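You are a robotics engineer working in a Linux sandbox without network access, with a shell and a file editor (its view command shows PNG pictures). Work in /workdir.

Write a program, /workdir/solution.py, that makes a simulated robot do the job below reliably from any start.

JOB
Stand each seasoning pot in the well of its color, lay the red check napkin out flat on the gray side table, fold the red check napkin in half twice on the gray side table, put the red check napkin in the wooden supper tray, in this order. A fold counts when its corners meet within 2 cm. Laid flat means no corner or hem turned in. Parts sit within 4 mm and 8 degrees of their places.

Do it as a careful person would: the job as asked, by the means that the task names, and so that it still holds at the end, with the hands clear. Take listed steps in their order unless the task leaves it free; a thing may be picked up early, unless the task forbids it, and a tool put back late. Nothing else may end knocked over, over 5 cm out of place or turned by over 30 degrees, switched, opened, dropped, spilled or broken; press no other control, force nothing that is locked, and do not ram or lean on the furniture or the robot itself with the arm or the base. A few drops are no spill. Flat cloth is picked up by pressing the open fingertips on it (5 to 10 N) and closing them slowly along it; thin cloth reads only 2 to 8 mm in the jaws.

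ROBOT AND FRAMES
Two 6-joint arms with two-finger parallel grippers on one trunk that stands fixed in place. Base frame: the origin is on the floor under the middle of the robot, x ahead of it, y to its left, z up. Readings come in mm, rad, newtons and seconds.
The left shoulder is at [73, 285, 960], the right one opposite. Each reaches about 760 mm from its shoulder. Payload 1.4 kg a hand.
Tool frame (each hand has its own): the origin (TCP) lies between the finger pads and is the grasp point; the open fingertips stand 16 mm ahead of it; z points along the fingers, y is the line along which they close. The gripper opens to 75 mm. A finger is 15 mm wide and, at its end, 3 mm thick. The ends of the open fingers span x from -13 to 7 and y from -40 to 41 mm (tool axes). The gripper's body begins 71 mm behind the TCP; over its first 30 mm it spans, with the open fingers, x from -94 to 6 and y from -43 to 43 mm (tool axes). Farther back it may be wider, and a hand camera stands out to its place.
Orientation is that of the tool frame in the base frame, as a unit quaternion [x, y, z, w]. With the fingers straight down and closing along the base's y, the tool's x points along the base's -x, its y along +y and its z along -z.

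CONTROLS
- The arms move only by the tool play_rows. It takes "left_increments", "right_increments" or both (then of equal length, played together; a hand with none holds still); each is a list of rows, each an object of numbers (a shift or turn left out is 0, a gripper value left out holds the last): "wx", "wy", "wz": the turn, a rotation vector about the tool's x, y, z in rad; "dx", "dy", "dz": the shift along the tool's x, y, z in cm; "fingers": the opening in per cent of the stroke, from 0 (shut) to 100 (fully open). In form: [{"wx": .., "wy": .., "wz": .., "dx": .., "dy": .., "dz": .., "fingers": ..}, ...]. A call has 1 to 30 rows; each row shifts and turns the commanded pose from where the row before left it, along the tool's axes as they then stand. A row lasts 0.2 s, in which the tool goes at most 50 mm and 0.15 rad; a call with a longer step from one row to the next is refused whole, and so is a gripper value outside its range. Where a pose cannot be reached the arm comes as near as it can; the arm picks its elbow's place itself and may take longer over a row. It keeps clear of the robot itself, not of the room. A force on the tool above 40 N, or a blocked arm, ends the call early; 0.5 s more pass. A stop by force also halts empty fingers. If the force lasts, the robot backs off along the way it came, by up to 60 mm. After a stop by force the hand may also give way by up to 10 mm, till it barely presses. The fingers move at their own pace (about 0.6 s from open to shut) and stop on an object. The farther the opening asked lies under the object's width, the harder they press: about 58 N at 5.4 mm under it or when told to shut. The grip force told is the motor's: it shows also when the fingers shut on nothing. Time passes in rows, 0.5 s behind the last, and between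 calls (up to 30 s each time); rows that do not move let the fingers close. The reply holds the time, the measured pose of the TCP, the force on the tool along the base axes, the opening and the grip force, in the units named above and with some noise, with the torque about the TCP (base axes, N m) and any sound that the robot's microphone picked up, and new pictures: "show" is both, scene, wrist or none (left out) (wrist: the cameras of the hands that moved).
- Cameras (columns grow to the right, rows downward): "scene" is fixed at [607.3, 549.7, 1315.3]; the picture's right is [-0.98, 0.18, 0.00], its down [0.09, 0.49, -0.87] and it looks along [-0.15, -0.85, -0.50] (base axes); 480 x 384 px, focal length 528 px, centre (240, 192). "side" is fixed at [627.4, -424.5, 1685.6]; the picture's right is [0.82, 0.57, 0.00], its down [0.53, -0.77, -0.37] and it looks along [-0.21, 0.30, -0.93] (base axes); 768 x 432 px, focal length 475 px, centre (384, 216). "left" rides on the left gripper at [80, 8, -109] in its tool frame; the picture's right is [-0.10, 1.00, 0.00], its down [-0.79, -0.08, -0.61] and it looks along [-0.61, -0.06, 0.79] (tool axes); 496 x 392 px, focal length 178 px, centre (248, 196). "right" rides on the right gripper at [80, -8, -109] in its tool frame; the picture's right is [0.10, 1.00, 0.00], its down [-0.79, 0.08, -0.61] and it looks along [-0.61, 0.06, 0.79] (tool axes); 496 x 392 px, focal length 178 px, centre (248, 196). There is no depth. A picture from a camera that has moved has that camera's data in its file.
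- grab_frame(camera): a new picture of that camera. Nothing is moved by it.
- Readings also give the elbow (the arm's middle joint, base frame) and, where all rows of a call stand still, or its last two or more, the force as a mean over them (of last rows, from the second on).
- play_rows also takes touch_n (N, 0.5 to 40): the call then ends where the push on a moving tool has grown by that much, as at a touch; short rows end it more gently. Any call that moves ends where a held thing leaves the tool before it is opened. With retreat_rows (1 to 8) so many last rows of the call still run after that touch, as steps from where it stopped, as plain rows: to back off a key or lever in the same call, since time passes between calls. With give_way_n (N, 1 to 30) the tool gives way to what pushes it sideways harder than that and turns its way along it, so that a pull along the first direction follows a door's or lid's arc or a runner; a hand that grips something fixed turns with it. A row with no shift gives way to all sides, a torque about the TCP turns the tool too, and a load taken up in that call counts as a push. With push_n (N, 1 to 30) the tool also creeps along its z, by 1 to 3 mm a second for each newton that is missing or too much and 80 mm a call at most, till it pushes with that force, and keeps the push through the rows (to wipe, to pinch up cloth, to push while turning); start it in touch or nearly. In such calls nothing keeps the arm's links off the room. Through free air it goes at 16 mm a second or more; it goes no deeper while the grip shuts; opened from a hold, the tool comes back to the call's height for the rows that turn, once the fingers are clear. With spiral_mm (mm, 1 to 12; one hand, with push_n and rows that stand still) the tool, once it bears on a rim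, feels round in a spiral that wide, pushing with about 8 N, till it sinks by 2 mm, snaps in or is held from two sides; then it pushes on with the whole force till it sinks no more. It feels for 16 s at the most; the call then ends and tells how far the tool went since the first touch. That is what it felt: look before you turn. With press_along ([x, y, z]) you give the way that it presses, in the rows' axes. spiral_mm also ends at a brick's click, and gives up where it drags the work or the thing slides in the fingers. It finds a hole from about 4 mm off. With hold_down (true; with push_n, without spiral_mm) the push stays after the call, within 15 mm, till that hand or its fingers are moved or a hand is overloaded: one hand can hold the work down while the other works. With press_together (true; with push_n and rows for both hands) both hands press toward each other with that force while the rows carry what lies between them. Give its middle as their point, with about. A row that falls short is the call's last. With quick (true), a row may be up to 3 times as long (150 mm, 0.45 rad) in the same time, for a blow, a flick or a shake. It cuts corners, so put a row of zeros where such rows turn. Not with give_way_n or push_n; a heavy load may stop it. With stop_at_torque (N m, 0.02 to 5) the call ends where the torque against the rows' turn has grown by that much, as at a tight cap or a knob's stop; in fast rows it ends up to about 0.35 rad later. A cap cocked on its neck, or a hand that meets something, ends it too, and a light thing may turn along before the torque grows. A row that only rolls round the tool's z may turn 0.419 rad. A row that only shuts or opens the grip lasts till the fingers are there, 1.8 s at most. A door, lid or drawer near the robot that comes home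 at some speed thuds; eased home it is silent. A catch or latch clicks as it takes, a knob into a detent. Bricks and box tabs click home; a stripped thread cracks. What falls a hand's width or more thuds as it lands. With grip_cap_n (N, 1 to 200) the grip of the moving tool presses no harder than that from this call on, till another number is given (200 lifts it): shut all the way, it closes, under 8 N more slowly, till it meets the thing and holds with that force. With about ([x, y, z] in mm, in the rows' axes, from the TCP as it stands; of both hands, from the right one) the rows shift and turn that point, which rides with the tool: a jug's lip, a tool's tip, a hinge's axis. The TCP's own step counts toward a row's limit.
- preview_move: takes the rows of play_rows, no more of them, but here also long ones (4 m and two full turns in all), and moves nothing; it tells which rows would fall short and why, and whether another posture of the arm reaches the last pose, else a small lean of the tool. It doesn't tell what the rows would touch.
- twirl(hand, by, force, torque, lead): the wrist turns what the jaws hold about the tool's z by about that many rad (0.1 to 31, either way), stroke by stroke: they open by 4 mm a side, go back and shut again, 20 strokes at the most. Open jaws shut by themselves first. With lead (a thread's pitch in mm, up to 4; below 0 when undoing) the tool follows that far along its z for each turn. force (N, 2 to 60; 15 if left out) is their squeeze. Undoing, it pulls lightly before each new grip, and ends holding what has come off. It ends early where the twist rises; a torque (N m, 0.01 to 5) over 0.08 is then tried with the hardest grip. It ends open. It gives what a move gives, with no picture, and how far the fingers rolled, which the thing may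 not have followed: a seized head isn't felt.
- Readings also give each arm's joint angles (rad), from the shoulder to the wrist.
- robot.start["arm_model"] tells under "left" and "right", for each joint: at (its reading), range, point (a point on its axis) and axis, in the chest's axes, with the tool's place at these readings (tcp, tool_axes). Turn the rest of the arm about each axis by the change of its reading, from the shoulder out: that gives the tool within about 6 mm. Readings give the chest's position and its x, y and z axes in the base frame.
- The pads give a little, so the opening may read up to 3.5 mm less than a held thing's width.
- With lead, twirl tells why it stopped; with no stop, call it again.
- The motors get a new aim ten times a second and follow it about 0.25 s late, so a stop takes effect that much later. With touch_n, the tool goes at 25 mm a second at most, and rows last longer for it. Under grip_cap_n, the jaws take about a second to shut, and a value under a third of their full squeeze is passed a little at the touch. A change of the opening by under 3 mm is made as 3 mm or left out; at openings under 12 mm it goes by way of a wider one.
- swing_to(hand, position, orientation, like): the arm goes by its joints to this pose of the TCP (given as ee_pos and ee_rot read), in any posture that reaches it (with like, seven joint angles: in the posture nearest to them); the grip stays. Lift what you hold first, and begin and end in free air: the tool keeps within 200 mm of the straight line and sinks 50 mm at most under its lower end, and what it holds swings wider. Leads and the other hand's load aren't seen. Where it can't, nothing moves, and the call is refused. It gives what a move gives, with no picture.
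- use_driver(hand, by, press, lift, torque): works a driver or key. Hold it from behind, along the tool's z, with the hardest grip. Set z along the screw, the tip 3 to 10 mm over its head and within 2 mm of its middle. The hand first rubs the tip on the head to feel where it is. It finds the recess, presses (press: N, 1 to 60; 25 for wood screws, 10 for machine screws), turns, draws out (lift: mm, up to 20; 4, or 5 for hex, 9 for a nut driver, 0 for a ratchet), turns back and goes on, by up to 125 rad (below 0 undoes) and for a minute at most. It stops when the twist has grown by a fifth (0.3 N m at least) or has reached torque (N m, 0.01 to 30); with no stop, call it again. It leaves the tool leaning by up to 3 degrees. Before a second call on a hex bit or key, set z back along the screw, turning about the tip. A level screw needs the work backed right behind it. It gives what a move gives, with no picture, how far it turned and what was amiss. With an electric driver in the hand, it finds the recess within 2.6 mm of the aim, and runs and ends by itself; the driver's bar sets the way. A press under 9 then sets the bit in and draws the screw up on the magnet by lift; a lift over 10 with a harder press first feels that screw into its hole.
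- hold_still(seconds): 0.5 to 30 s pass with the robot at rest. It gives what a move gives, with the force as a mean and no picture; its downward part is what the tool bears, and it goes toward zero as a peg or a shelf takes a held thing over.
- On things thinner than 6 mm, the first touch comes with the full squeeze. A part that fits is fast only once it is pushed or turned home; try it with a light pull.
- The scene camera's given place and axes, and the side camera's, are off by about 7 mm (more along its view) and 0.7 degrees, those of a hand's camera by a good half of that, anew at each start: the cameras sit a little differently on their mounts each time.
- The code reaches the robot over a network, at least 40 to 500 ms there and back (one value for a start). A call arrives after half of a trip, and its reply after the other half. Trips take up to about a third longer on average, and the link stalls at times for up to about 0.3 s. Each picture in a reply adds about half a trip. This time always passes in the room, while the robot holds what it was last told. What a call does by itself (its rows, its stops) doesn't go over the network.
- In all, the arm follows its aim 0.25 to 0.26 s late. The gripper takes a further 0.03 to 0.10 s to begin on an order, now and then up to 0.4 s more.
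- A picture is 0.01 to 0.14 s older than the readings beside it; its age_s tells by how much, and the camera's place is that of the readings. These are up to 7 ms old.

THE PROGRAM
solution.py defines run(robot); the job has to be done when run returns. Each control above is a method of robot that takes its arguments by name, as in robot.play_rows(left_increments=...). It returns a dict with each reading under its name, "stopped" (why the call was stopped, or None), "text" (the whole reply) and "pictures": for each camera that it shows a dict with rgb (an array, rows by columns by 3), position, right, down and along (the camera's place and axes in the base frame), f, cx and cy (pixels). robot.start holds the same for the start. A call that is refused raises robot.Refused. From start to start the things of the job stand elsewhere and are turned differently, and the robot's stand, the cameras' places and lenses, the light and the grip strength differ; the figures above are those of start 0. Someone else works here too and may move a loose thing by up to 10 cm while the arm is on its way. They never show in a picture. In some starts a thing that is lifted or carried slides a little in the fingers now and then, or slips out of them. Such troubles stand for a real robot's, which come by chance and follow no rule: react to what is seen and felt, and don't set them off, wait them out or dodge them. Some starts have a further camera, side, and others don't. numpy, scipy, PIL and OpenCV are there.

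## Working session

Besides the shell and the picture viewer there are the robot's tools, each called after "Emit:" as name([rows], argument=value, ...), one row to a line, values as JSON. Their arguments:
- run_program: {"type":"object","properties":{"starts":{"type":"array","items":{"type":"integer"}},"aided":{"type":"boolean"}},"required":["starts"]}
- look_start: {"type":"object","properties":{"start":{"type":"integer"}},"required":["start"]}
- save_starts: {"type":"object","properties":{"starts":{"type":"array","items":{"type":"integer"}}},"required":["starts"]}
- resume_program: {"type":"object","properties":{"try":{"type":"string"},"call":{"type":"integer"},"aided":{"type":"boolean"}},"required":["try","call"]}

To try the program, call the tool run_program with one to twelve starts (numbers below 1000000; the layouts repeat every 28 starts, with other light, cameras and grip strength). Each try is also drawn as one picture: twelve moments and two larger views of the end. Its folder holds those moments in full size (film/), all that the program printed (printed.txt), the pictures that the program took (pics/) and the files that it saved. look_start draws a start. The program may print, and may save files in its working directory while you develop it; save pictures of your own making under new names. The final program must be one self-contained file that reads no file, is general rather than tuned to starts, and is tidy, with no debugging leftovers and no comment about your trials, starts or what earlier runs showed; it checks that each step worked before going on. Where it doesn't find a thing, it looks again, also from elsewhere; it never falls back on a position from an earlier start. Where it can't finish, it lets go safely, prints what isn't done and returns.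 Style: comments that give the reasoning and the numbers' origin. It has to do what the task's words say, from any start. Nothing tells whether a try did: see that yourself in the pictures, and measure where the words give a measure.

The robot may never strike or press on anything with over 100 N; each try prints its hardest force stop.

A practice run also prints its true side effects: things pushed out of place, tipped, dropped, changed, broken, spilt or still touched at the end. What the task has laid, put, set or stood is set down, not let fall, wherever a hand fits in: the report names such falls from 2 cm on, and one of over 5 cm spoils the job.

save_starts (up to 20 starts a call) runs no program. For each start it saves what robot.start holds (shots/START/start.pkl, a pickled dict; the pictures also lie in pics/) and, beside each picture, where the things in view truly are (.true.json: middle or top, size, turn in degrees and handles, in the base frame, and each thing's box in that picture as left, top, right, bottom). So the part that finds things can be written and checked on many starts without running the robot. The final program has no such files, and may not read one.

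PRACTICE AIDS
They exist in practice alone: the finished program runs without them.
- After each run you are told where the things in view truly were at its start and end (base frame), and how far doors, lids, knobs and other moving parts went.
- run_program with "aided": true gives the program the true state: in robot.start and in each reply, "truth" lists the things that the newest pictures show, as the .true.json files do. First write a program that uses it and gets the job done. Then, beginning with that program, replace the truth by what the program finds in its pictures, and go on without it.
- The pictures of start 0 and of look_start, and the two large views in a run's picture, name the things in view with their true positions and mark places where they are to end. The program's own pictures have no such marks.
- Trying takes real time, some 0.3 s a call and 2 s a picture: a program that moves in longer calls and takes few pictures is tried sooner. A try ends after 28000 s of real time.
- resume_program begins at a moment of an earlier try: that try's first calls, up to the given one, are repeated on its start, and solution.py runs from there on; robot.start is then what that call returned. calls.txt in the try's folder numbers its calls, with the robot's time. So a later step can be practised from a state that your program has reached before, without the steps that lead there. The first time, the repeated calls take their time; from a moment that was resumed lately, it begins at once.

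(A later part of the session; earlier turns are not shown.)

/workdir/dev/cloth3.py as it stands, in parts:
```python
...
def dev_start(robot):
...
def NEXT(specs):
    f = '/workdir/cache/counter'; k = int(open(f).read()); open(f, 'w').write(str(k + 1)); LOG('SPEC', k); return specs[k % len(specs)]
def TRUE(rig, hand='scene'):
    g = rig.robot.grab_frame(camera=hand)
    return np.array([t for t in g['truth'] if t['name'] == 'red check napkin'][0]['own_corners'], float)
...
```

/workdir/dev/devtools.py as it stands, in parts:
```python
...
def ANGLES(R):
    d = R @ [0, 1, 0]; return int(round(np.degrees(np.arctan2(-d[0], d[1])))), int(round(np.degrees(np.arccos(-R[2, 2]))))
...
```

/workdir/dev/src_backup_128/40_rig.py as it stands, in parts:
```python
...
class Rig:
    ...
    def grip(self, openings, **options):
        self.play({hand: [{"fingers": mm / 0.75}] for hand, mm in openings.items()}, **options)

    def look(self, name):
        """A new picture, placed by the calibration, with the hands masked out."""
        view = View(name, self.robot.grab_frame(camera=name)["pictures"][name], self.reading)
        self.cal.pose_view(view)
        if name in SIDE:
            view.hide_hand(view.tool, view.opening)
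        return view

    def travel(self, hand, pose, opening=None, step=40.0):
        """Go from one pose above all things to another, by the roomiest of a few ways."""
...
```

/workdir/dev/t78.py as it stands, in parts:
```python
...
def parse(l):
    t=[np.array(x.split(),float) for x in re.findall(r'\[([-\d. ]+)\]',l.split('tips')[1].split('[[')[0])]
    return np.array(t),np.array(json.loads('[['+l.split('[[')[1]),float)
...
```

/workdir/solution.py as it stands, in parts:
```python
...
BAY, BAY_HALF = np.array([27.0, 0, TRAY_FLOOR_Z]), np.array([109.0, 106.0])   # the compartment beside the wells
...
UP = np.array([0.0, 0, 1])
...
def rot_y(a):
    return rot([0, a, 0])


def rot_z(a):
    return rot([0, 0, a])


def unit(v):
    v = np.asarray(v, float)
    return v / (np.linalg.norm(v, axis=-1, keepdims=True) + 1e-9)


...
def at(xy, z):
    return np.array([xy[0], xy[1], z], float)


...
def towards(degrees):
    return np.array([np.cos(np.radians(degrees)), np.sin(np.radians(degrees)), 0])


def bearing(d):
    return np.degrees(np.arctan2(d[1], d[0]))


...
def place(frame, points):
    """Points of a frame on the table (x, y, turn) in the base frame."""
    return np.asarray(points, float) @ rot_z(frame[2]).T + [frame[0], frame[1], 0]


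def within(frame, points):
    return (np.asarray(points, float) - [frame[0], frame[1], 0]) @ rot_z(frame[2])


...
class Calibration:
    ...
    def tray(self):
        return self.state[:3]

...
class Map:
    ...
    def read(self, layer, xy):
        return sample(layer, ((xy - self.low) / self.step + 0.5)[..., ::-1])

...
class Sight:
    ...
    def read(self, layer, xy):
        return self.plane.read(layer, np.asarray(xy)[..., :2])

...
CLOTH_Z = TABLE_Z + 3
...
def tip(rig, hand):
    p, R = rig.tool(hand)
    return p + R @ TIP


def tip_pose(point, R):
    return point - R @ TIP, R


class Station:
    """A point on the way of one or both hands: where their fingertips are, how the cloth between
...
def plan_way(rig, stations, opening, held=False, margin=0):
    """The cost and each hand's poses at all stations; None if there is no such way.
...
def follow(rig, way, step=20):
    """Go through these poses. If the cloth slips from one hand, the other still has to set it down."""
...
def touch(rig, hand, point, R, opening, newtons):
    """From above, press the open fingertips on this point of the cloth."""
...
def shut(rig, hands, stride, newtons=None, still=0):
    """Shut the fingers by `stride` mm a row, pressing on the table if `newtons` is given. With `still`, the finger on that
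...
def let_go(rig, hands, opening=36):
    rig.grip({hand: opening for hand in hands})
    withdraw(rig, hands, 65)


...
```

```bash
cd /workdir; cat src/70_clothmoves.py src/72_scoop.py
```

```text
# ------------------------------------------------------------- handling cloth
TABLE_FRONT = -258.0      # in the room's frame, as are all places below
TIP = np.array([6.0, 0, 16])   # the end of the fingers' edge that touches first when the hand leans
CLOTH_Z = TABLE_Z + 3
# The orientations a hand may take, as heading, lean and tilt in the frame of the cloth it holds.
# The ridge that a pinch raises runs along that frame's x at the headings 0 and 180.
ANGLE_GRID = np.mgrid[-180:180:15, 4:69:8, -45:46:15].reshape(3, -1).T
TURNS = np.array([aim(heading, lean) @ rot_x(np.radians(tilt)) for heading, lean, tilt in ANGLE_GRID])
HOVER = 80.0   # over the cloth, where a hand is clear of any heap
PINCH_OPENING = 44.0
BARRED = 1e4   # the cost of what cannot be done


def degrees_between(A, B):
    """The angles between all orientations of one stack and all of another."""
    return np.degrees(np.arccos(np.clip((A.reshape(-1, 9) @ B.reshape(-1, 9).T - 1) / 2, -1, 1)))


def tip(rig, hand):
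    p, R = rig.tool(hand)
    return p + R @ TIP


def tip_pose(point, R):
    return point - R @ TIP, R


class Station:
    """A point on the way of one or both hands: where their fingertips are, how the cloth between
    the fingers is turned, and how much it matters that they don't twist it. The hands in `strokes` bear
    on the table, and need room along a straight stroke from there: upwards for a pinch, which takes
    both fingertips, or sideways for smoothing, which takes the one that goes ahead."""

    def __init__(self, tips, frame, care=1.0, strokes=()):
        self.tips, self.frame, self.care, self.strokes = tips, frame, care, dict(strokes)

    def choices(self, rig, hand, opening, margin):
        """The orientations that the arm reaches and that have room, their costs, and the arm's balls."""
        stroke, across = self.strokes.get(hand, np.zeros(3)), TURNS[:, :, 1] @ self.frame.T
        if stroke[2]:
            k = np.flatnonzero((ANGLE_GRID[:, 2] == 0) & (ANGLE_GRID[:, 1] > 10))
        else:
            k, opening = np.flatnonzero((across @ stroke) * across[:, 2] < 1), 25
        points = [self.tips[hand] + s * self.strokes[hand] for s in (1, 0.5) if hand in self.strokes] + [self.tips[hand]]
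        for point in points:
            p, R = tip_pose(point, self.frame @ TURNS[k])
            q = posture(hand, p - rig.cal.shift(hand, R), R)[0] - rig.cal.joint_error(hand, HOME_JOINTS)
            slack = np.minimum(q - JOINT_MIN, JOINT_MAX - q).min(1)
            reached = slack > 0.06 + margin / 150
            k, slack = k[reached], slack[reached]
        poses = [tip_pose(point, self.frame @ TURNS[k]) for point in points]
        gap = np.min([np.minimum(rig.clearance(hand, pose, opening), over_work(rig, hand_points(hand, pose, opening)))
                      for pose in poses], 0)
        twist, _, tilt = np.degrees(np.arcsin(TURNS[k, :, 1].T.clip(-1, 1)))
        lean = (ANGLE_GRID[k, 1] - 12) / 30
        cost = self.care * ((twist / 20) ** 2 + (tilt / 35) ** 2) + lean ** 2 + 5 * ramp(slack, 0.35, 0.08) + 4 * ramp(gap, 16, 4)
        balls = np.concatenate([arm_balls(hand, pose) for pose in poses[::-1]], -2)
        return poses[0][1][gap > 4], cost[gap > 4], balls[gap > 4]


def over_work(rig, points):
    """The least gap between a hand's points and the tray's walls or, but for the fingers, the table."""
    u, v, z = np.moveaxis(within(rig.cal.tray, points), -1, 0)
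    outside = np.maximum(abs(u) - TRAY_HALF[0], abs(v) - TRAY_HALF[1])
    inside = np.minimum(BAY_HALF[0] - abs(u - BAY[0]), BAY_HALF[1] - abs(v))
    over_table = np.maximum(z - CLOTH_Z, TABLE_FRONT - u)[..., FINGER_POINTS:]
    return np.minimum(np.max([outside, inside, z - TRAY_RIM_Z], 0).min(-1), over_table.min(-1))


def plan_way(rig, stations, opening, held=False, margin=0):
    """The cost and each hand's poses at all stations; None if there is no such way.
    With `held`, the way goes on from the hands' present orientations.

    Each hand's cheapest chain of orientations is found by dynamic programming. The hands take
    turns at it, each keeping clear of the other's last chain."""
    choices = {}
    for i in np.argsort([not station.strokes for station in stations], kind="stable"):
        for hand in stations[i].tips:
            choices[hand, i] = stations[i].choices(rig, hand, opening, margin)
            if not len(choices[hand, i][0]):
                return None
    hands, chosen, costs = list(stations[-1].tips), {}, {}
    for hand in hands * len(hands):
        total, before, faced, back = np.zeros(1), rig.goal(hand)[1][None] if held else None, None, {}
        for i in [i for i, station in enumerate(stations) if hand in station.tips]:
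            R, cost, balls = choices[hand, i]
            other = OTHER[hand], i
            if other in choices:
                # At first the other hand is only known to need room round its fingertips.
                theirs = choices[other][2]
                gap = gap_between(balls, theirs[chosen[other]] if other in chosen else theirs[0, :1] + [0, 0, 30, 15]) - margin
                cost = cost + 2 * ramp(gap, 15, 0) + np.maximum(-gap, 0) + BARRED * (gap < -6)
            turn = np.zeros((1, len(R))) if before is None else degrees_between(before, R)
            # A hand that is turned by half a turn looks as good as before, but it has wrung the cloth.
            facing = R[:, :, 1] @ stations[i].frame[:, 1] > 0
            wrung = before is not None and facing != (faced if back else before[:, :, 1] @ stations[i].frame[:, 1] > 0)[:, None]
            ways = total[:, None] + (turn / 25) ** 2 + BARRED * (turn > 55) + 500 * stations[i].care * wrung
            back[i], total, before, faced = ways.argmin(0), ways.min(0) + cost, R, facing
        k, costs[hand] = total.argmin(), total.min()
        for i in reversed(back):
            chosen[hand, i], k = k, back[i][k]
    if max(costs.values()) > BARRED:
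        return None
    return sum(costs.values()), [{hand: tip_pose(point, choices[hand, i][0][chosen[hand, i]])
                                  for hand, point in station.tips.items()} for i, station in enumerate(stations)]


def taking(tips, frame, care):
    """The stations for pinching these points, one hand after the other. The hand that holds already may lean aside."""
    stations, holding = [], {}
    for hand, point in tips.items():
        stations.append(Station({**holding, hand: point}, frame, 2 * care, {hand: HOVER * UP}))
        holding[hand] = point + 10 * UP
    return stations


def paths(way):
    return {hand: [poses[hand] for poses in way] for hand in way[0]}


def held_way(rig, stations, opening):
    """A way on from here for what the hands hold, which the robot itself agrees with; or None."""
    for margin in (0, 12, 24):
        plan = plan_way(rig, stations, opening, True, margin)
        if plan and rig.allows(paths(plan[1])):
            return plan[1]
    return None


def follow(rig, way, step=20):
    """Go through these poses. If the cloth slips from one hand, the other still has to set it down."""
    while way:
        stopped = rig.move(paths(way), step=step)
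        if not stopped:
            return
        if "left the tool" not in stopped:
            raise Trouble(stopped)
        far = [sum(np.linalg.norm(rig.tool(hand)[0] - poses[hand][0]) for hand in poses) for poses in way]
        way = way[min(np.argmin(far) + 1, len(way) - 1):]


def press_way(hand, point, R):
    """Leaning fingers skid outwards under a push straight down; a push that leans back as much doesn't."""
    out = outward(hand, point)
    return unit(-UP - sum(d * np.tan(share * np.arcsin(R[:, 2] @ d)) for d, share in ((out, 0.8), (np.cross(UP, out), 0.4))))


def press_cloth(rig, hands, rows, newtons, **options):
    """Play the same rows with these hands while they press on the table. Returns why they stopped early, or None."""
    turns = [rig.tool(hand)[1] for hand in hands]
    ways = [press_way(hand, tip(rig, hand), R) for hand, R in zip(hands, turns)]
    return rig.play({hand: rows for hand in hands}, push_n=-newtons * np.mean(ways, 0)[2],
                    press_along=unit(sum(way @ R for way, R in zip(ways, turns))).tolist(), **options)


def holds_cloth(rig, hand):
    return 0.4 < rig.opening(hand) < 12.5   # empty fingers read 0, one thickness about 1


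def touch(rig, hand, point, R, opening, newtons):
    """From above, press the open fingertips on this point of the cloth."""
    way = press_way(hand, point, R)
    near = tip_pose(point + 5 * way / way[2], R)
    rig.go({hand: [(near[0] + 25 * UP, R)]}, opening=opening)
    rig.go({hand: [near]}, step=12)
    rig.settle(hand, near, 1.5)
    press_cloth(rig, [hand], [{}] * 5, newtons)
    # The soft wrist comes to rest askew, and a finger that bears harder would drag the cloth from under the other.
    tilts = []
    for _ in range(4):
        now = rig.tool(hand)[1]
        tilt = now[2, 1] - R[2, 1]
        tilts.append(np.degrees(tilt))
        if abs(tilt) < np.radians(0.25):
            break
        turn = -tilt * np.cross(now[:, 1], UP) @ now
        press_cloth(rig, [hand], [dict(zip(("wx", "wy", "wz"), turn.clip(-0.08, 0.08))), {}], newtons, about=TIP.tolist())
    LOG('   pressed', hand, within(rig.room, point)[:2], ANGLES(R), tip(rig, hand) - point, 'tilts', np.array(tilts), rig.reading[hand + '_moment'])


def shut(rig, hands, stride, newtons=None, still=0):
    """Shut the fingers by `stride` mm a row, pressing on the table if `newtons` is given. With `still`, the finger on that
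    side of the tool's y stays in its place. Cloth that buckles may pass for a thing that has left them, which ends the call."""
    for _ in range(4):
        start = min(max(rig.opening(hand) for hand in hands), 75)
        count = 1 + int(start / stride)
        rows = [{"fingers": mm / 0.75, "dy": still * start / count / 20} for mm in np.linspace(start, 0, count + 1)[1:]]
        if not (press_cloth(rig, hands, rows, newtons) if newtons else rig.play({hand: rows for hand in hands})):
            return


def pinch(rig, hand, point, R, inward):
    """Press the fingertips on the cloth, shut them and lift a little. True if they hold it.
    The second attempt is firmer, and is made `inward` of the first."""
    for again in (0, 1):
        touch(rig, hand, point + again * inward, R, PINCH_OPENING + 6 * again, 6 + 3 * again)
        shut(rig, [hand], 12, 6 + 3 * again)
        rig.move({hand: [tip_pose(tip(rig, hand) + 8 * UP, R)]}, step=10)
        LOG('   pinched', tip(rig, hand) - point, 'w', rig.opening(hand), 't', rig.reading['t'])
        if holds_cloth(rig, hand):
            return True
    return False


def take(rig, way, sight=None, inward=np.zeros(3)):
    """Pinch the cloth as planned by `taking`. With the `sight` that the plan rests on, each hand first looks
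    from close by where its point really is. Returns the points taken; if one hand fails, both
    let go, and it returns None."""
    hands = list(way[-1])
    turns = {hand: poses[hand][1] for hand, poses in zip(hands, way)}
    points = {hand: poses[hand][0] + poses[hand][1] @ TIP for hand, poses in zip(hands, way)}
    for hand in hands[::-1] if sight else ():
        rig.travel(hand, tip_pose(points[hand] + HOVER * UP, turns[hand]), opening=PINCH_OPENING)
        shift, misfit = sight.shift_in(rig.look(hand), points[hand])
        LOG('   close', hand, shift[:2], round(misfit, 2))
        if misfit < 0.2:   # flat cloth matches to 0.05; what stands up does not match at all
            points[hand] = points[hand] + shift
        if hand != hands[0]:
            rig.park(hand)
    for i, hand in enumerate(hands):
        if i:
            follow(rig, [{hands[0]: tip_pose(points[hands[0]] + 10 * UP, way[1][hands[0]][1])}])
        rig.travel(hand, tip_pose(points[hand] + HOVER * UP, turns[hand]), opening=PINCH_OPENING)
        if not (rig.allows({hand: [tip_pose(points[hand], turns[hand])]}) and pinch(rig, hand, points[hand], turns[hand], inward)):
            let_go(rig, hands[i::-1])
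            return None
    return points


def let_go(rig, hands, opening=36):
    rig.grip({hand: opening for hand in hands})
    withdraw(rig, hands, 65)


def unpinch(rig, hand, stroke):
    """Press, ease the grip and slide along `stroke`, which draws the pinch's ridge flat."""
    press_cloth(rig, [hand], [{}] * 4, 5)
    slide = dict(zip(("dx", "dy", "dz"), stroke @ rig.tool(hand)[1] / 120))
    press_cloth(rig, [hand], [{"fingers": 14 / 0.75}] + 12 * [slide], 4)


def withdraw(rig, hands, opening=None):
    """Draw the fingers back along themselves, and up. On the way up they may open further, to shed cloth that clings."""
    for hand in hands:
        p, R = rig.tool(hand)
        wide = max(opening or 0, rig.opening(hand))
        ways = [[(first, R), (at(first - back * outward(hand, p), max(first[2], 835)), R)]
                for first in (p - 25 * R[:, 2] + 10 * UP, p + 30 * UP, p + 30 * UP - 15 * outward(hand, p))
                for back in (0, 25, 60, -25)]
        way = max(ways, key=lambda way: min(min(rig.slack(hand, pose), rig.clearance(hand, pose, wide) / 30, 0.1) for pose in way))
        rig.go({hand: way[:1]}, step=20)
        rig.go({hand: way[1:]}, step=15, opening=opening and min(wide, 75))


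def footprint(rig, sight):
    """Points of the table that have cloth on them. What stands up also hides the table behind it,
    but another piece of table in each view."""
    solid = np.all([(part.reddish > 0) | (part.seen < 1) for part in [sight] + sight.parts], 0)
    return on_table(rig, sight.xy[solid & (sight.cloth > 0)])


def ahead(rig):
    return rot_z(rig.room[2])[:, 0]


def on_table(rig, points):
    return points[within(rig.room, np.c_[points, 0 * points[:, 0]])[:, 0] > TABLE_FRONT + 22]


def slide_way(rig, pins, centre, turn, goal):
    """The plan for sliding the napkin by these points, so that `centre` comes to `goal` and it turns by so many degrees."""
    line = bearing(pins["left"] - pins["right"])
    stations = [Station({hand: p + 70 * UP for hand, p in pins.items()}, rot_z(np.radians(line)), 0.5)]
    for s in np.linspace(0, 1, 5 + int(abs(turn) / 30)):
        tips = {hand: centre + s * (goal - centre) + rot_z(np.radians(s * turn)) @ (p - centre) for hand, p in pins.items()}
        stray = max([0] + [TABLE_FRONT + 24 - within(rig.room, p)[0] for p in tips.values() if s])
        stations.append(Station({hand: p + stray * ahead(rig) for hand, p in tips.items()}, rot_z(np.radians(line + s * turn)), 0.5))
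    return plan_way(rig, stations, 10)


def slide(rig, way):
    """The cloth clings to two shut fingertips, and its layers to each other, better than to the table."""
    depth, (above, *way) = {}, way
    for hand, (p, R) in way[0].items():
        rig.travel(hand, above[hand], opening=0)
        rig.go({hand: [(p + 8 * UP, R)]}, step=12)
        rig.settle(hand, (p + 8 * UP, R), 1.5)
        press_cloth(rig, [hand], [{}] * 6, 4)
        depth[hand] = max(CLOTH_Z - tip(rig, hand)[2] + 5, 6.5)   # the arm's give makes a steady push of this
        rig.move({hand: [(p + 15 * UP, R)]}, step=10)
    LOG('   slide', [(within(rig.room, p + R @ TIP)[:2].round().tolist(), ANGLES(R)) for p, R in way[0].values()], depth)
    follow(rig, [{hand: (p - depth[hand] * UP, R) for hand, (p, R) in poses.items()} for poses in way], step=8)
    # The soft arms lag behind under the table's friction.
    for _ in range(2):
        follow(rig, [{hand: (rig.goal(hand)[0] + at(p - rig.tool(hand)[0], 0), R) for hand, (p, R) in way[-1].items()}], step=5)
    LOG('   lag', [(way[-1][hand][0] - rig.tool(hand)[0]) for hand in SIDE])
    withdraw(rig, SIDE)
    return True


def cheapest(plans):
    plans = [plan for plan in plans if plan]
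    LOG('   plans', [round(plan[0]) for plan in plans])
    return min(plans, key=lambda plan: plan[0])[1] if plans else None


# ------------------------------------------------- taking a hem by its faces
# A pinch leaves a ridge and a curled corner. But a hem that has been slid over the table's edge
# can be taken by its faces, and stays as smooth as it was.
OVERHANG = 18.0          # a longer end droops too steeply
INSET = 22.0              # of the fingers from the corners
SCOOP_OPENING = 73.0
COMB = 36.0              # the hem is 20 mm deep in the fingers, and has to come out at their tips
NEAREST_EDGE = 212.0      # base x. The robot keeps the open fingers that far from its trunk, and 2 mm more per degree of tilt.


def abreast(rig, points, tilt, care, combs=False):
    """A station for a hem that runs along the table's edge, with the fingers tilted towards the robot."""
    return Station(points, rot_z(rig.room[2]) @ rot_y(np.radians(tilt)) @ rot_z(np.pi / 2), care,
                   {hand: 0.8 * COMB * ahead(rig) for hand in points if combs})


def carrying(rig, origins, way, exact=False):
    """Stations along a way of (x, height, tilt), which counts from each hand's origin on the table. The tilt matters most down there."""
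    return [abreast(rig, {hand: at(p, CLOTH_Z + z) + x * ahead(rig) for hand, p in origins.items()}, tilt,
                    2 + (18 if exact else 4) * ramp(z, 60, 20), exact and z < 8) for x, z, tilt in way]


def on_line(rig, points, x):
    return {hand: place(rig.room, [x, within(rig.room, p)[1], CLOTH_Z]) for hand, p in points.items()}


def comb_out(rig):
    """Let go of a hem that stands up in the fingers. They comb it forward as they leave, or it might fall back."""
    rig.grip({hand: 14 for hand in SIDE})
    poses = {}
    for hand in SIDE:
        p, R = rig.goal(hand)
        ends = [(p + share * COMB * ahead(rig) + 8 * UP, R) for share in (1, 0.85, 0.7, 0.5)]
        poses[hand] = next((end for end in ends if rig.slack(hand, end) > 0.02 and rig.clearance(hand, end, 14) > 0), (p, R))
        LOG('   combed', hand, round(np.linalg.norm(poses[hand][0] - p)))
    follow(rig, [poses], step=7)


class Scoop:
    """A way of getting under these edges: with the fingers at this tilt, which `push` the end back before they shut."""

    def __init__(self, rig, edges, tilt, push, onward):
        self.rig, self.edges, self.tilt, self.push = rig, edges, tilt, push
        # The outer fingertip goes under the drooping end, as far as the inner one can stay over the table.
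        self.low = -min(30, 0.88 * SCOOP_OPENING * np.sin(np.radians(-tilt)))
        self.last = 21 + push - max(tilt + 28, 0) / 4
        ends = [abreast(rig, {hand: self.point(hand, *end) for hand in SIDE}, tilt, 3000) for end in ((-4, self.low), (17 + push, 3, 0))]
        self.cost, self.way = plan_way(rig, ends + onward(rig, edges, push), 40) or (BARRED, None)

    def point(self, hand, x, z, opening=SCOOP_OPENING):
        """The point between the fingertips when the outer one is at this x and z from the cloth's edge."""
        tilt = np.radians(-self.tilt)
        return self.edges[hand] + rot_z(self.rig.room[2]) @ [x + opening / 2 * np.cos(tilt), 0, z + opening / 2 * np.sin(tilt)]

    def pose(self, hand, *place):
        return tip_pose(self.point(hand, *place), self.way[0][hand][1])

    def descent(self, hand):
        return [self.pose(hand, *place) for place in ((-5, 30), (-7, 8), (-7, max(self.low, -8)), (3, self.low))]

    def ascent(self, hand, face):
        """Up the table's `face`, and only then in. The end clings to the finger, and would be turned under if that came in low."""
        return [self.pose(hand, min(face - gap, most), max(z, self.low))
                for gap, most, z in ((5, 14, self.low), (4, 14, -10), (3, 18, 2))] + [self.pose(hand, self.last, 5)]


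class Sheet:
    """The upper layer of the open or once folded napkin, when it lies lengthwise to the robot."""

    def __init__(self, rig, sight):
        self.sight, self.patch = sight, sight.patches[0]
        (self.middle, self.left), (_, self.ahead) = self.patch.frame(90), self.patch.frame(0)
        self.half_width = self.patch.steps_across(self.left) / 2 + 1
        self.insets = dict.fromkeys(SIDE, INSET)
        # Lines of junctions may be lost at either end. On the table the near end shows how far the cloth goes on.
        # Over the edge it droops out of sight, and is taken to overhang as it should, or more if nothing is lost at the far end.
        steps = self.patch.steps_across(self.ahead)
        (first, way), (last, _) = (self.patch.around(self.middle + sign * steps / 2 * self.ahead) for sign in (-1, 1))
        way, inside = self.ahead @ way, within(rig.room, at(first, 0))[0] - TABLE_FRONT
        beyond = sight.reach(first, -way) if inside > 25 else inside + OVERHANG + 10 * (sight.reach(last, way) < 21)
        lost = np.clip(round(beyond / CHECK - 1), 0, max(CHECKS - 2 - steps, 0))
        self.middle = self.middle + (CHECKS / 2 - steps / 2 - 1 - lost) * self.ahead

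    def abreast(self, depth):
        """A point for each hand, this deep in from the near end."""
        return {hand: at(self.patch.around(self.middle + (depth / CHECK - CHECKS / 2) * self.ahead
                                           + sign * (self.half_width - self.insets[hand] / CHECK) * self.left)[0], CLOTH_Z)
                for hand, sign in SIDE.items()}


class Scooping:
    """Taking the end of a `piece` of napkin with both hands, or first sliding it to where that can be done.
    The piece tells its points by `abreast`, the stations that follow by `onward`, and goes on by `carry`."""

    overrun, slid = 0.0, False   # by how much slides have taken the end too far, and whether the last step was one

    def __init__(self, rig, piece, least=0.0):
        self.rig, self.piece, self.edges = rig, piece, piece.abreast(0)
        self.least = least   # what the left hand has to read when it holds the end
        self.sliding = self.scooping = self.miss = None
        # Where the end has to lie. A table that is close to the trunk leaves room for little overhang.
        self.x = max(TABLE_FRONT - OVERHANG, NEAREST_EDGE - rig.room[0])

    def plan_scoop(self, edges, ask=False):
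        """The steepest scoop that has room, or None. From close by, the robot can be asked about its trunk."""
        rig = self.rig
        for tilt, push in ((-36, 0), (-28, 0), (-25, 0), (-21, 0), (-21, 10), (-15, 12), (-12, 20), (-5, 20)):
            if min(p[0] for p in edges.values()) > NEAREST_EDGE - 2 * tilt - 14 - 8 * ask:
                scoop = Scoop(rig, edges, tilt, push, self.piece.onward)
                if scoop.cost < 400 and (not ask or rig.allows({hand: scoop.descent(hand) for hand in SIDE}, 1.5)):
                    scoop.cost += 3 * (max(tilt + 28, 0) + push)
                    return scoop
        return None

    def pins(self, depths):
        """Points at one of these depths behind the edges by which the napkin can be slid, or None."""
        sight, chord = self.piece.sight, unit(self.edges["left"] - self.edges["right"])
        inner, pins = cv2.erode(sight.cloth, disc(13)), {}
        for hand, sign in SIDE.items():
            points = [self.piece.abreast(depth)[hand] - sign * more * chord for depth in depths for more in (0, 15, 30)]
            pins[hand] = next((p for p in points if sight.read(inner, p[None])[0] > 0.5 and len(on_table(self.rig, p[None, :2]))), None)
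        return None if any(pin is None for pin in pins.values()) else pins

    def plan_return(self):
        """The way that draws the end back onto the table, which also straightens it. Cloth can be pulled, but not pushed."""
        middle = sum(self.edges.values()) / 2
        pins = filter(None, (self.pins(depths) for depths in ((240, 200, 160, 120, 80), (160, 120, 80))))
        return cheapest(slide_way(self.rig, points, middle, 0, middle + 45 * ahead(self.rig)) for points in pins)

    def plan(self):
        """Plan the next step, and return its cost."""
        rig, edges = self.rig, self.edges
        short = [within(rig.room, p)[0] - self.x for p in edges.values()]
        if -10 < min(short) and max(short) < 7:
            self.scooping = self.plan_scoop(edges)
            if self.scooping:
                return self.scooping.cost / 3
        if min(short) < 12:   # so short a slide would only take up the slack
            self.sliding, self.miss = self.plan_return(), -np.mean(short)
            return 140 if self.sliding else BARRED
        chord, pins, best = edges["left"] - edges["right"], self.pins((60, 80, 45)), BARRED
        width, turn = np.linalg.norm(chord), wrap(bearing(ahead(rig)) + 90 - bearing(chord))
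        if abs(turn) > 55 or not pins:
            return BARRED
        for y in (313, 335, 352) if width > 180 else (300, 340, 380):
            goals = {hand: place(rig.room, [self.x, y + sign * width / 2, CLOTH_Z]) for hand, sign in SIDE.items()}
            sliding = slide_way(rig, pins, sum(edges.values()) / 2, turn, sum(goals.values()) / 2 + self.overrun * ahead(rig))
            scooping = sliding and self.plan_scoop(goals)
            cost = sliding[0] + scooping.cost + 0.7 * abs(y - 313) if scooping else BARRED
            if cost < best:
                best, self.sliding = cost, sliding[1]
        return best / 3 + 80 + 0.6 * abs(turn) if self.sliding else BARRED

    def scoop(self):
        """Pass the outer fingers under the overhanging end, lift it on them and shut. True if both hands hold it."""
        rig, edges, error = self.rig, {}, {}
        for hand, edge in self.edges.items():
            rig.travel(hand, self.scooping.pose(hand, -2, 50), opening=SCOOP_OPENING)
            shift, misfit = self.piece.sight.shift_in(rig.look(hand), edge + 45 * ahead(rig))
            LOG('   close', hand, shift[:2], round(misfit, 2))
            # The slanting view misjudges the shift along the edge.
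            edges[hand] = edge + (misfit < 0.25) * (shift @ ahead(rig)) * ahead(rig)
        scoop = self.scooping = self.plan_scoop(edges, ask=True)
        if not scoop:
            LOG('OP noroom')
            return False
        LOG('   tilt', scoop.tilt, scoop.push, round(scoop.cost))
        rig.go({hand: scoop.descent(hand) for hand in SIDE}, step=10)
        for hand in SIDE:
            rig.settle(hand, scoop.descent(hand)[-1], 1.2)
            error[hand] = rig.goal(hand)[0] - scoop.descent(hand)[-1][0]
        DEBUG_SYM(rig, 'low')
        # What the close look found is the hand's own error, and holds for the table's edge as well.
        rig.move({hand: [(p + error[hand], R) for p, R in scoop.ascent(hand, TABLE_FRONT - within(rig.room, edge)[0])]
                  for hand, edge in self.edges.items()}, step=5)
        if any(np.linalg.norm(rig.goal(hand)[0] - error[hand] - rig.tool(hand)[0]) > 8 for hand in SIDE):
            LOG('OP caught')
            return False   # a finger has caught on the table's edge
        for opening in (45, 25, 10, 0):
            poses = {hand: scoop.pose(hand, scoop.last, 5, opening) for hand in SIDE}
            rig.move({hand: [(p + error[hand], R)] for hand, (p, R) in poses.items()}, step=5, opening=opening)
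        shut(rig, SIDE, 5)
        DEBUG_SYM(rig, 'shut')
        return all(holds_cloth(rig, hand) for hand in SIDE) and rig.opening("left") > self.least

    def run(self):
        """False if the end could not be taken."""
        rig = self.rig
        LOG('OP', 'scoop' + type(self.piece).__name__ if self.scooping else 'slide', [within(rig.room, p)[:2].round().tolist() for p in self.edges.values()], self.scooping and (round(self.scooping.cost), (self.scooping.tilt, self.scooping.push), [ANGLES(R) for p, R in self.scooping.way[0].values()]))
        if self.slid and self.miss:
            Scooping.overrun = np.clip(self.overrun + 0.5 * self.miss, -5, 10)
            LOG('   overrun', self.overrun)
        Scooping.slid = not (self.scooping or self.miss)
        if not self.scooping:
            return slide(rig, self.sliding)
        way = self.scoop() and held_way(rig, self.piece.onward(rig, {hand: tip(rig, hand) for hand in SIDE}, self.scooping.push), 20)
        if not way:
            LOG('OP undo')
            let_go(rig, SIDE, max(30, rig.opening("left")))
            rig.park_both()
            way = self.plan_return()
            if way:
                slide(rig, way)
            return False
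        self.piece.carry(rig, way)
        withdraw(rig, SIDE, 65)
        return True
```

```bash
cd /workdir; for s in 179 180; do echo == $s; tail -40 runs/128_start$s/printed.txt | cut -c1-260; done; grep -n "" runs/128_start179/calls.txt | sed -n 570,605p | cut -c1-150; tail -60 runs/128_start180/calls.txt | cut -c1-130
```

```text
== 179
0.23 0.26 0.39 0.87 0.95 fl284 fl285 G1:6/2 st6 st6 st6 G2:12/8 sq12 sq10 BAY[1, 4, 4, 17, 20, 21] 2 True DONE
== 180
POTS not seated: the black pot
0.21 0.3 0.92 fl276 G1:13/6 st13 st13 st16 G2:13/9 sq13 sq15 BAY[2, 8, 10, 17, 17, 18] 2 True DONE
570:570 1126.9 s play_rows
571:571 1128.4 s play_rows
572:572 1129.8 s play_rows
573:573 1133.1 s play_rows
574:574 1134.8 s play_rows
575:575 1137.7 s play_rows
576:576 1138.2 s grab_frame
577:577 1141.3 s play_rows
578:578 1143.9 s play_rows
579:579 1144.3 s grab_frame
580:580 1146.2 s play_rows
581:581 1146.8 s grab_frame
582:582 1148.8 s play_rows
583:583 1149.3 s grab_frame
584:584 1152.3 s play_rows
585:585 1159.0 s play_rows
586:586 1160.4 s play_rows
587:587 1162.2 s play_rows
588:588 1163.4 s play_rows
589:589 1165.5 s play_rows
590:590 1167.6 s play_rows
591:591 1168.1 s grab_frame
592:592 1169.8 s play_rows
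593:593 1176.8 s play_rows
594:594 1178.8 s play_rows
595:595 1179.2 s grab_frame
596:596 1180.8 s play_rows
597:597 1182.2 s play_rows
598:598 1184.0 s play_rows
599:599 1185.2 s play_rows
600:600 1188.4 s play_rows
601:601 1189.8 s play_rows
602:602 1192.6 s play_rows
603:603 1193.1 s grab_frame
604:604 1196.2 s play_rows
605:605 1198.7 s play_rows
544 904.2 s play_rows
545 904.5 s grab_frame
546 907.3 s play_rows
547 914.4 s play_rows
548 915.6 s play_rows
549 917.1 s play_rows
550 918.1 s play_rows
551 919.9 s play_rows
552 921.1 s play_rows
553 928.0 s play_rows
554 930.5 s play_rows
555 931.7 s play_rows
556 933.1 s play_rows
557 934.3 s play_rows
558 937.8 s play_rows
559 938.8 s play_rows
560 941.6 s play_rows
561 941.9 s grab_frame
562 944.9 s play_rows
563 947.3 s play_rows
564 947.6 s grab_frame
565 949.4 s play_rows
566 949.7 s grab_frame
567 951.5 s play_rows
568 951.8 s grab_frame
569 954.7 s play_rows
570 960.3 s play_rows
571 961.6 s play_rows
572 963.0 s play_rows
573 964.0 s play_rows
574 965.9 s play_rows
575 967.2 s play_rows
576 969.3 s play_rows
577 969.5 s grab_frame
578 971.7 s play_rows
579 978.5 s play_rows
580 980.9 s play_rows
581 981.3 s grab_frame
582 982.7 s play_rows
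583 983.9 s play_rows
584 985.6 s play_rows
585 986.8 s play_rows
586 990.0 s play_rows
587 991.2 s play_rows
588 994.1 s play_rows
589 994.4 s grab_frame
590 997.3 s play_rows
591 999.7 s play_rows
592 1000.0 s grab_frame
593 1001.7 s play_rows
594 1002.0 s grab_frame
595 1003.8 s play_rows
596 1004.1 s grab_frame
597 1007.0 s play_rows
598 1010.1 s play_rows
599 1012.6 s play_rows
600 1012.9 s grab_frame
601 1014.5 s play_rows
602 1014.8 s grab_frame
603 1017.5 s play_rows
```

```bash
cd /workdir; for s in 179 180 185; do echo == $s; ls runs/128_start$s | head -20; f=$(ls runs/128_start$s/*.txt | grep -v -e calls -e printed | head -1); tail -28 $f | cut -c1-330; done; cat dev/devtools.py
```

```text
== 179
cal.pkl
calls.txt
film
film.png
log.txt
pics
printed.txt
solution.py
views
   over w 2.1 2.1 tips [-110.2  422.3   31.5] [-109.7  311.3   29.5] [[-95, 437, 60], [-80, 438, 5], [-78, 436, 5], [-94, 434, 58]]
   errors {'left': array([-0.6, -0.6, -2.5]), 'right': array([-0.1, -0.3, -0.6])} [(-97, 22), (76, 52)]
   down w 2.1 2.1 tips [-107.   420.1   10.1] [-106.4  313.6   12.7] [[-96, 431, 42], [-81, 441, 2], [-79, 439, 3], [-96, 427, 39]]
   combed left 37
   combed right 37
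   combed w 14.3 14.0 tips [-71.1 421.8  33. ] [-70.7 312.   34.5] [[-73, 445, 6], [-80, 441, 2], [-79, 439, 3], [-68, 440, 3]]
   pressed w 0.0 0.0 tips [-85.2 429.4   1.5] [-87.1 305.9   6.2] [[-72, 446, 2], [-79, 442, 0], [-78, 440, 1], [-67, 441, 1]]
   patted w 0.0 0.0 tips [-84.4 429.7  16.3] [-84.3 304.8  19.6] [[-72, 446, 4], [-79, 442, 2], [-78, 440, 2], [-67, 441, 2]]
   align [-1.5  1.5] 0.04
   align [-2.5  3.5] 0.01
NAP op11 view 100 [[-76, 446, 744], [-83, 442, 742], [-82, 440, 742], [-71, 441, 742]] 0.26 759.0 sides [7, 8, 2, 11] t 1101.0 real 1296 call 0
GAP 2 12 8
STATE square 12.041594578792296 [91] folds 2 area 0.25 steps 0 -177
OP spin 132.43328001258817 (-50, 3) 0.5159480857216333
   pressed right [-145.7  373.2] (-50, 3) [-0.1  0.4 -1.2] tilts [0.1] [0.13, -0.15, 0.0]
   align [-1.5  1.5] 0.02
   align [-1.5  2.5] 0.01
NAP op13 view 104 [[-190, 328, 744], [-182, 326, 741], [-180, 328, 742], [-187, 335, 742]] 0.27 758.0 sides [8, 9, 3, 10] t 1152.3 real 1354 call 0
STATE square 10.344080432788601 [86] folds 2 area 0.25 steps 1 -58
OP tray -54.01694566886875 244.88384651097604 -58.6194450049779 (7, array([ 27., -69., 772.]), [(32, 20), (32, 23), (45, 37), (20, 32), (0, 28), (0, 28), (0, 32), (0, 32), (-5, 19), (-5, 19)])
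   pressed right [-55.3 245.8] (32, 20) [0.8 0.  1. ] tilts [-0.] [0.15, 0.07, 0.04]
   w 2.3
   pinched w 74.9 2.3 tips [-323.3  702.8  244.4] [-57.4 260.5   5.2] [[-185, 301, 4], [-179, 304, 1], [-178, 305, 1], [-186, 310, 2]]
   in w 74.9 2.3 tips [-323.3  702.7  244.4] [ 22.8 -50.2   8.1] [[-63, 67, 10], [-54, 88, 7], [-53, 87, 8], [-56, 83, 10]]
NAP op14 view 108 [[-67, 71, 750], [-58, 89, 747], [-57, 89, 748], [-59, 86, 750]] 0.26 765.0 sides [17, 20, 1, 4] t 1207.2 real 1427 call 0
NAP bay view 110 [[-67, 71, 750], [-58, 89, 747], [-57, 89, 748], [-59, 86, 750]] 0.26 765.0 sides [17, 20, 1, 4] t 1218.5 real 1434 call 0
   bay 77 0.259 1.0
   bay 77 0.259 1.0
== 180
cal.pkl
calls.txt
film
film.png
log.txt
pics
printed.txt
solution.py
views
   over w 2.0 2.4 tips [-113.2  390.7   30.2] [-112.4  287.1   29.6] [[-103, 408, 49], [-81, 413, 4], [-81, 413, 3], [-106, 415, 49]]
   errors {'left': array([-0.2,  0.9, -1.2]), 'right': array([-1.1, -0.9, -0.7])} [(-81, 19), (63, 56)]
   down w 2.0 2.4 tips [-110.4  389.4   12.1] [-111.1  285.6    8.7] [[-103, 399, 37], [-79, 413, 6], [-80, 413, 4], [-106, 407, 38]]
   combed left 32
   combed right 37
   combed w 13.9 14.3 tips [-79.1 392.4  33.4] [-73.5 286.8  34.1] [[-75, 408, 2], [-79, 414, 2], [-79, 414, 1], [-82, 417, 10]]
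   pressed w 0.0 0.0 tips [-89.4 399.5   4.5] [-89.1 279.8   4.6] [[-74, 409, 2], [-78, 414, 1], [-79, 414, 0], [-80, 419, 3]]
   patted w 0.0 0.0 tips [-87.5 398.7  18.8] [-86.3 279.5  19.4] [[-74, 409, 2], [-78, 414, 2], [-78, 414, 1], [-80, 418, 9]]
   align [-0.5  0.5] 0.03
   align [-1.   0.5] 0.01
NAP op8 view 130 [[-72, 409, 742], [-76, 414, 742], [-76, 414, 741], [-78, 418, 749]] 0.26 758.0 sides [13, 6, 1, 9] t 907.3 real 1057 call 0
GAP 2 13 9
STATE square 12.884098726725126 [81] folds 2 area 0.26 steps 0 175
OP spin 139.09409762856865 (-50, 3) 0.5429484257167934
   pressed right [-149.   351.1] (-50, 3) [ 0.1 -0.  -4.3] tilts [0.] [-0.01, -0.05, -0.03]
   align [ 0.5 -0.5] 0.02
   align [0.7 0.3] 0.0
NAP op10 view 134 [[-156, 370, 742], [-161, 365, 742], [-162, 365, 741], [-167, 362, 749]] 0.26 757.0 sides [15, 7, 1, 10] t 954.7 real 1111 call 0
STATE square 15.297058540778355 [81] folds 2 area 0.24 steps 1 -90
OP tray -87.87582528755253 231.1821700359586 -89.30282641818309 (9, array([ 27., -69., 772.]), [(0, 12), (0, 17), (44, 37), (19, 32), (-1, 28), (-1, 28), (-1, 28), (-1, 32), (-6, 19), (-6, 19)])
   pressed right [-89.9 230.8] (0, 12) [ 0.   0.3 -1.9] tilts [ 0.5 -0.2] [0.14, 0.14, 0.04]
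   w 7.1
   pinched w 75.0 7.1 tips [-333.2  703.7  244.6] [-89.2 247.2   2.3] [[-157, 367, 2], [-162, 363, 2], [-162, 362, 1], [-166, 357, 7]]
   in w 75.0 2.4 tips [-333.2  703.7  244.6] [ 27.1 -67.2  19. ] [[-19, 81, 8], [-26, 80, 8], [-27, 79, 7], [-21, 64, 14]]
NAP op11 view 138 [[-21, 82, 748], [-29, 80, 748], [-30, 79, 747], [-24, 65, 754]] 0.26 769.0 sides [18, 8, 2, 17] t 1007.0 real 1197 call 0
NAP bay view 140 [[-21, 82, 748], [-29, 80, 748], [-30, 79, 747], [-24, 65, 754]] 0.26 769.0 sides [18, 8, 2, 17] t 1017.5 real 1204 call 0
   bay 57 0.275 0.988
   bay 57 0.275 0.988
== 185
cal.pkl
calls.txt
film
film.png
log.txt
pics
printed.txt
solution.py
views
   apex w 2.2 2.2 tips [-232.2  391.7  142.5] [-233.5  288.2  139.6] [[-83, 417, 1], [-86, 413, 1], [-230, 401, 137], [-230, 397, 169]]
   far left [-85.  399.9 743. ] 0.011593837901014259
   over w 2.4 2.2 tips [-115.9  403.4   31.5] [-114.3  296.5   28.3] [[-79, 416, 1], [-82, 412, 1], [-116, 411, 26], [-102, 416, 55]]
   errors {'left': array([ 0.1,  0.5, -2.5]), 'right': array([1.1, 0.6, 0.5])} [(-83, 47), (80, 40)]
   down w 2.4 2.2 tips [-114.7  399.9   11. ] [-111.6  300.    10.8] [[-79, 417, 1], [-82, 413, 1], [-116, 404, 5], [-105, 413, 35]]
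   combed left 32
   combed right 37
   combed w 14.3 14.3 tips [-81.1 403.3  33. ] [-73.1 299.2  34.2] [[-79, 418, 1], [-82, 413, 1], [-111, 410, 10], [-79, 417, 14]]
   align [-2.5  0.5] 0.03
   align [-2.5 -0.5] 0.01
NAP op15 view 116 [[-85, 418, 741], [-88, 413, 741], [-117, 410, 750], [-85, 417, 754]] 0.25 758.0 sides [13, 6, 31, 33] t 1119.1 real 1393 call 0
GAP 2 34 13
STATE square 34.19064199455752 [83] folds 2 area 0.26 steps 0 -177
OP spin 132.97705716386832 (-50, 10) 0.4832551307830051
   pressed right [-147.4  351.3] (-50, 10) [ 0.3  0.  -0.9] tilts [-0.2] [0.14, -0.13, -0.02]
   align [-2.   1.8] 0.02
   align [-2.  -0.5] 0.01
NAP op17 view 120 [[-165, 362, 741], [-161, 359, 741], [-166, 340, 760], [-166, 363, 751]] 0.26 760.0 sides [10, 5, 27, 25] t 1161.7 real 1439 call 0
STATE square 29.086079144497972 [86] folds 2 area 0.25 steps 1 -97
OP tray -104.02705121433583 222.4807728993703 -97.5569086944366 (10, array([ 27., -69., 772.]), [(-7, 12), (-7, 17), (46, 37), (21, 32), (1, 28), (1, 28), (1, 28), (1, 32), (-5, 19), (-5, 19)])
   pressed right [-105.2  223.1] (-7, 12) [0.7 0.7 0.7] tilts [0.3 0. ] [0.2, -0.03, 0.05]
   w 2.4
   pinched w 75.0 2.4 tips [-318.4  653.8  244.9] [-101.5  239.1    4.9] [[-160, 364, 1], [-156, 361, 1], [-160, 336, 19], [-160, 365, 9]]
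   in w 75.0 2.4 tips [-318.5  653.8  244.9] [ 24.7 -55.8  10.3] [[-49, 83, 7], [-46, 83, 7], [-49, 51, 26], [-48, 82, 16]]
NAP op18 view 124 [[-53, 85, 747], [-50, 84, 747], [-54, 53, 766], [-52, 84, 757]] 0.25 766.0 sides [10, 3, 37, 32] t 1206.9 real 1516 call 0
NAP bay view 126 [[-53, 85, 747], [-50, 84, 747], [-54, 53, 766], [-52, 84, 757]] 0.25 766.0 sides [10, 3, 37, 32] t 1216.1 real 1522 call 0
   bay 73 0.26 1.0
   bay 73 0.26 1.0


# ---- development only
import pickle, time, os, json
np.set_printoptions(precision=1, suppress=True, linewidth=170)
T0 = time.time()
def save_cal(rig): pickle.dump((rig.cal.state, rig.cal.cov, rig.fixed), open('cal.pkl', 'wb'))
import re
START = int(re.search(r'start(\d+)', os.getcwd()).group(1))
CAL_RUN = None
def dev_rig(robot):
    if robot.start['t'] == 0:
        rig = Rig(robot); rig.calibrate(); save_cal(rig)
        pickle.dump((rig.cal.state, rig.cal.cov, rig.fixed), open(f'/workdir/cache/{START}.pkl', 'wb'))
        return rig
    state, cov, fixed = pickle.load(open(f'/workdir/runs/{CAL_RUN}_start{START}/cal.pkl' if CAL_RUN else f'/workdir/cache/{START}.pkl', 'rb'))
    robot.start['pictures'] = {n: None for n in fixed}
    rig = Rig(robot); rig.cal.state, rig.cal.cov = state, cov; rig.room = rig.cal.tray.copy()
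    rig.pots = {c: well_top(rig, c) for c in COLOURS}
    return rig
_look = Rig.look
_n = [0]
def _dev_look(self, name):
    g = self.robot.grab_frame(camera=name)
    view = View(name, g['pictures'][name], self.reading)
    self.cal.pose_view(view)
    if name in SIDE: view.hide_hand(view.tool, view.opening)
    _n[0] += 1; LAST_TRUTH[0] = g.get('truth')
    os.makedirs('views', exist_ok=True)
    pickle.dump(dict(name=name, picture=g['pictures'][name], reading={k: v for k, v in self.reading.items() if k not in ('pictures', 'truth', 'arm_model')}, camera=view.camera, tool=getattr(view, 'tool', None),
                     tools={h: self.tool(h) for h in SIDE}, truth=g.get('truth'), tray=self.cal.tray.copy()), open(f'views/{_n[0]:03d}_{name}.pkl', 'wb'))
    return view
Rig.look = _dev_look
_logf = open('log.txt', 'a')
def LOG(*a): print(*a, file=_logf, flush=True)
def ANGLES(R):
    d = R @ [0, 1, 0]; return int(round(np.degrees(np.arctan2(-d[0], d[1])))), int(round(np.degrees(np.arccos(-R[2, 2]))))
def DEBUG_HOVER(rig, colour, hover, foot):
    v = rig.look('right'); T = {t['name']: t for t in LAST_TRUTH[0] or [] if 'centre' in t}
    if colour + ' seasoning pot' in T and 'wooden supper tray' in T:
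        W = np.array(T['wooden supper tray']['centre'][:2]) + WELLS[COLOURS.index(colour), :2]; P = T[colour + ' seasoning pot']
        p, R = rig.tool('right')
        LOG('hover', colour, 'true off', np.array(P['centre']) - at(W, 797.5), 'tilt', P['tilt'], 'tray', rig.cal.tray[:2] - T['wooden supper tray']['centre'][:2])
LAST_TRUTH = [None]
_play = Rig.play
def _dev_play(self, rows, **o):
    r = _play(self, rows, **o)
    if r: LOG('   STOP', list(rows), r[:90], self.reading['t'])
    if re.search('short|reach|itself|other', self.reading['text']): LOG('   TEXT', [l[:200] for l in self.reading['text'].split('\n') if re.search('short|reach|itself|other', l)])
    snd = [l for l in self.reading['text'].split('\n') if 'sound' in l or 'heard' in l or 'thud' in l]
    if snd: LOG('   SOUND', snd, self.reading['t'])
    return r
Rig.play = _dev_play
```

```bash
cd /workdir; cat > dev/e62.py <<'EOF'

def DEBUG_SYM(rig, tag): pass
def REL(rig, tag, heading):
    c = within(rig.room, TRUE(rig) + [3, 0, 0]) - [0, 0, 740]; t = within(rig.room, tip(rig, 'right')) - [0, 0, 740]
    o = unit(at(t - c[1], 0)); s = np.cross(UP, o)
    o2 = rot_z(np.radians(40)) @ o
    print(f'{tag:8s} w {rig.opening("right"):.1f} tip', t.round().astype(int).tolist(), 'dist', np.linalg.norm((c - t)[:, :2], axis=1).round().astype(int).tolist(), 'z', c[:, 2].round().astype(int).tolist(),
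          'xy', (c[:, :2] - c[1, :2]).round().astype(int).tolist(), 'c1', c[1, :2].round().astype(int).tolist(), 'gap', round(np.linalg.norm(c[:, None] - c[None], axis=2).max()))
SPECS = eval(open('/workdir/dev/specs62.txt').read())
def run(robot):
    rig = dev_start(robot)
    S = dict(bite=35.0, more=10, tilts=(12, 25, 25, 25, 25, 25, 25, 18, 18), zs=(12, 12, 15, 26, 43, 43, 30, 19, 12), cap=None, log=(0, 2, 4, 5, 6), step=12, newtons=6, still=1, side=0, pics=False, lean=0)
    spec = NEXT(SPECS); S.update(spec); print(spec)
    first = -58.6; out = towards(first + np.degrees(rig.cal.tray[2])); bite = S['bite']
    hand, opening = 'right', bite + S['more']
    start = place(rig.cal.tray, [-54.0, 244.9, CLOTH_Z + 1]) + (12.5 - bite + opening / 2) * out + S['side'] * np.cross(UP, out)
    x, y, _ = within(rig.cal.tray, start)
    xs = (x + 10, BAY[0] - 15, BAY[0] + 8, BAY[0] + 8, BAY[0] + 5, BAY[0], BAY[0], BAY[0], BAY[0]); ys = (y - 10, 230, 195, 165, 135, 70, 0, -56, -68)
    hs = (first, -45, -70) + (-90,) * 6
    stations = [Station({hand: place(rig.cal.tray, [x, y, CLOTH_Z + z])}, rot_z(np.radians(h) + rig.cal.tray[2]) @ rot_y(np.radians(t)) @ rot_z(np.pi / 2), 5)
                for x, y, z, h, t in zip(xs, ys, S['zs'], hs, S['tilts'])]
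    plan = plan_way(rig, [Station({hand: start}, rot_z(np.radians(bearing(out) + 90)), 100, {hand: 50 * UP})] + stations, opening)
    if not plan: print('no plan'); return
    print('cost', round(plan[0]), [(ANGLES(p[hand][1]), round(np.degrees(np.arcsin(p[hand][1][2, 1])))) for p in plan[1]])
    R = plan[1][0][hand][1]
    rig.travel(hand, tip_pose(start + 70 * UP, R), opening=opening)
    touch(rig, hand, start, R, opening, S['newtons'])
    REL(rig, 'touch', first)
    if S['cap']: rig.grip({hand: opening}, grip_cap_n=S['cap'])
    shut(rig, [hand], 8, S['newtons'], still=-np.sign(R[:, 1] @ out) * S['still'])
    REL(rig, 'pinch', first)
    way, done = plan[1][1:], 0
    follow(rig, way[:1], step=12); done = 1
    for k in tuple(S['log']) + (8,):
        follow(rig, way[done:k + 1], step=S['step']); done = k + 1
        REL(rig, f'step{k}', 0)
        if S['pics']: rig.look('right')
    let_go(rig, [hand], 24)
    REL(rig, 'end', 0)
EOF
cat > dev/specs62.txt <<'EOF'
[dict(log=(0,1,2,3,4,5,6), pics=True),
 dict(tilts=(0,0,0,0,0,0,0,5,10)),
 dict(tilts=(-10,-20,-20,-20,-20,-20,-10,5,10)),
]
EOF
echo 0 > cache/counter; python3 dev/build.py dev/devtools.py dev/cloth3.py dev/e62.py; python3 -c "import ast;ast.parse(open('solution.py').read())"; grep -n "def grip" -A14 src/40_rig.py; ls cache | grep -e 179 -e 180
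```

```text
120:    def grip(self, openings, **options):
121-        self.play({hand: [{"fingers": mm / 0.75}] for hand, mm in openings.items()}, **options)
122-
123-    def look(self, name):
124-        """A new picture, placed by the calibration, with the hands masked out."""
125-        view = View(name, self.robot.grab_frame(camera=name)["pictures"][name], self.reading)
126-        self.cal.pose_view(view)
127-        if name in SIDE:
128-            view.hide_hand(view.tool, view.opening)
129-        return view
130-
131-    def travel(self, hand, pose, opening=None, step=40.0):
132-        """Go from one pose above all things to another, by the roomiest of a few ways."""
133-        start = self.goal(hand)
134-        floor = min(start[0][2], pose[0][2])
179.pkl
180.pkl
```

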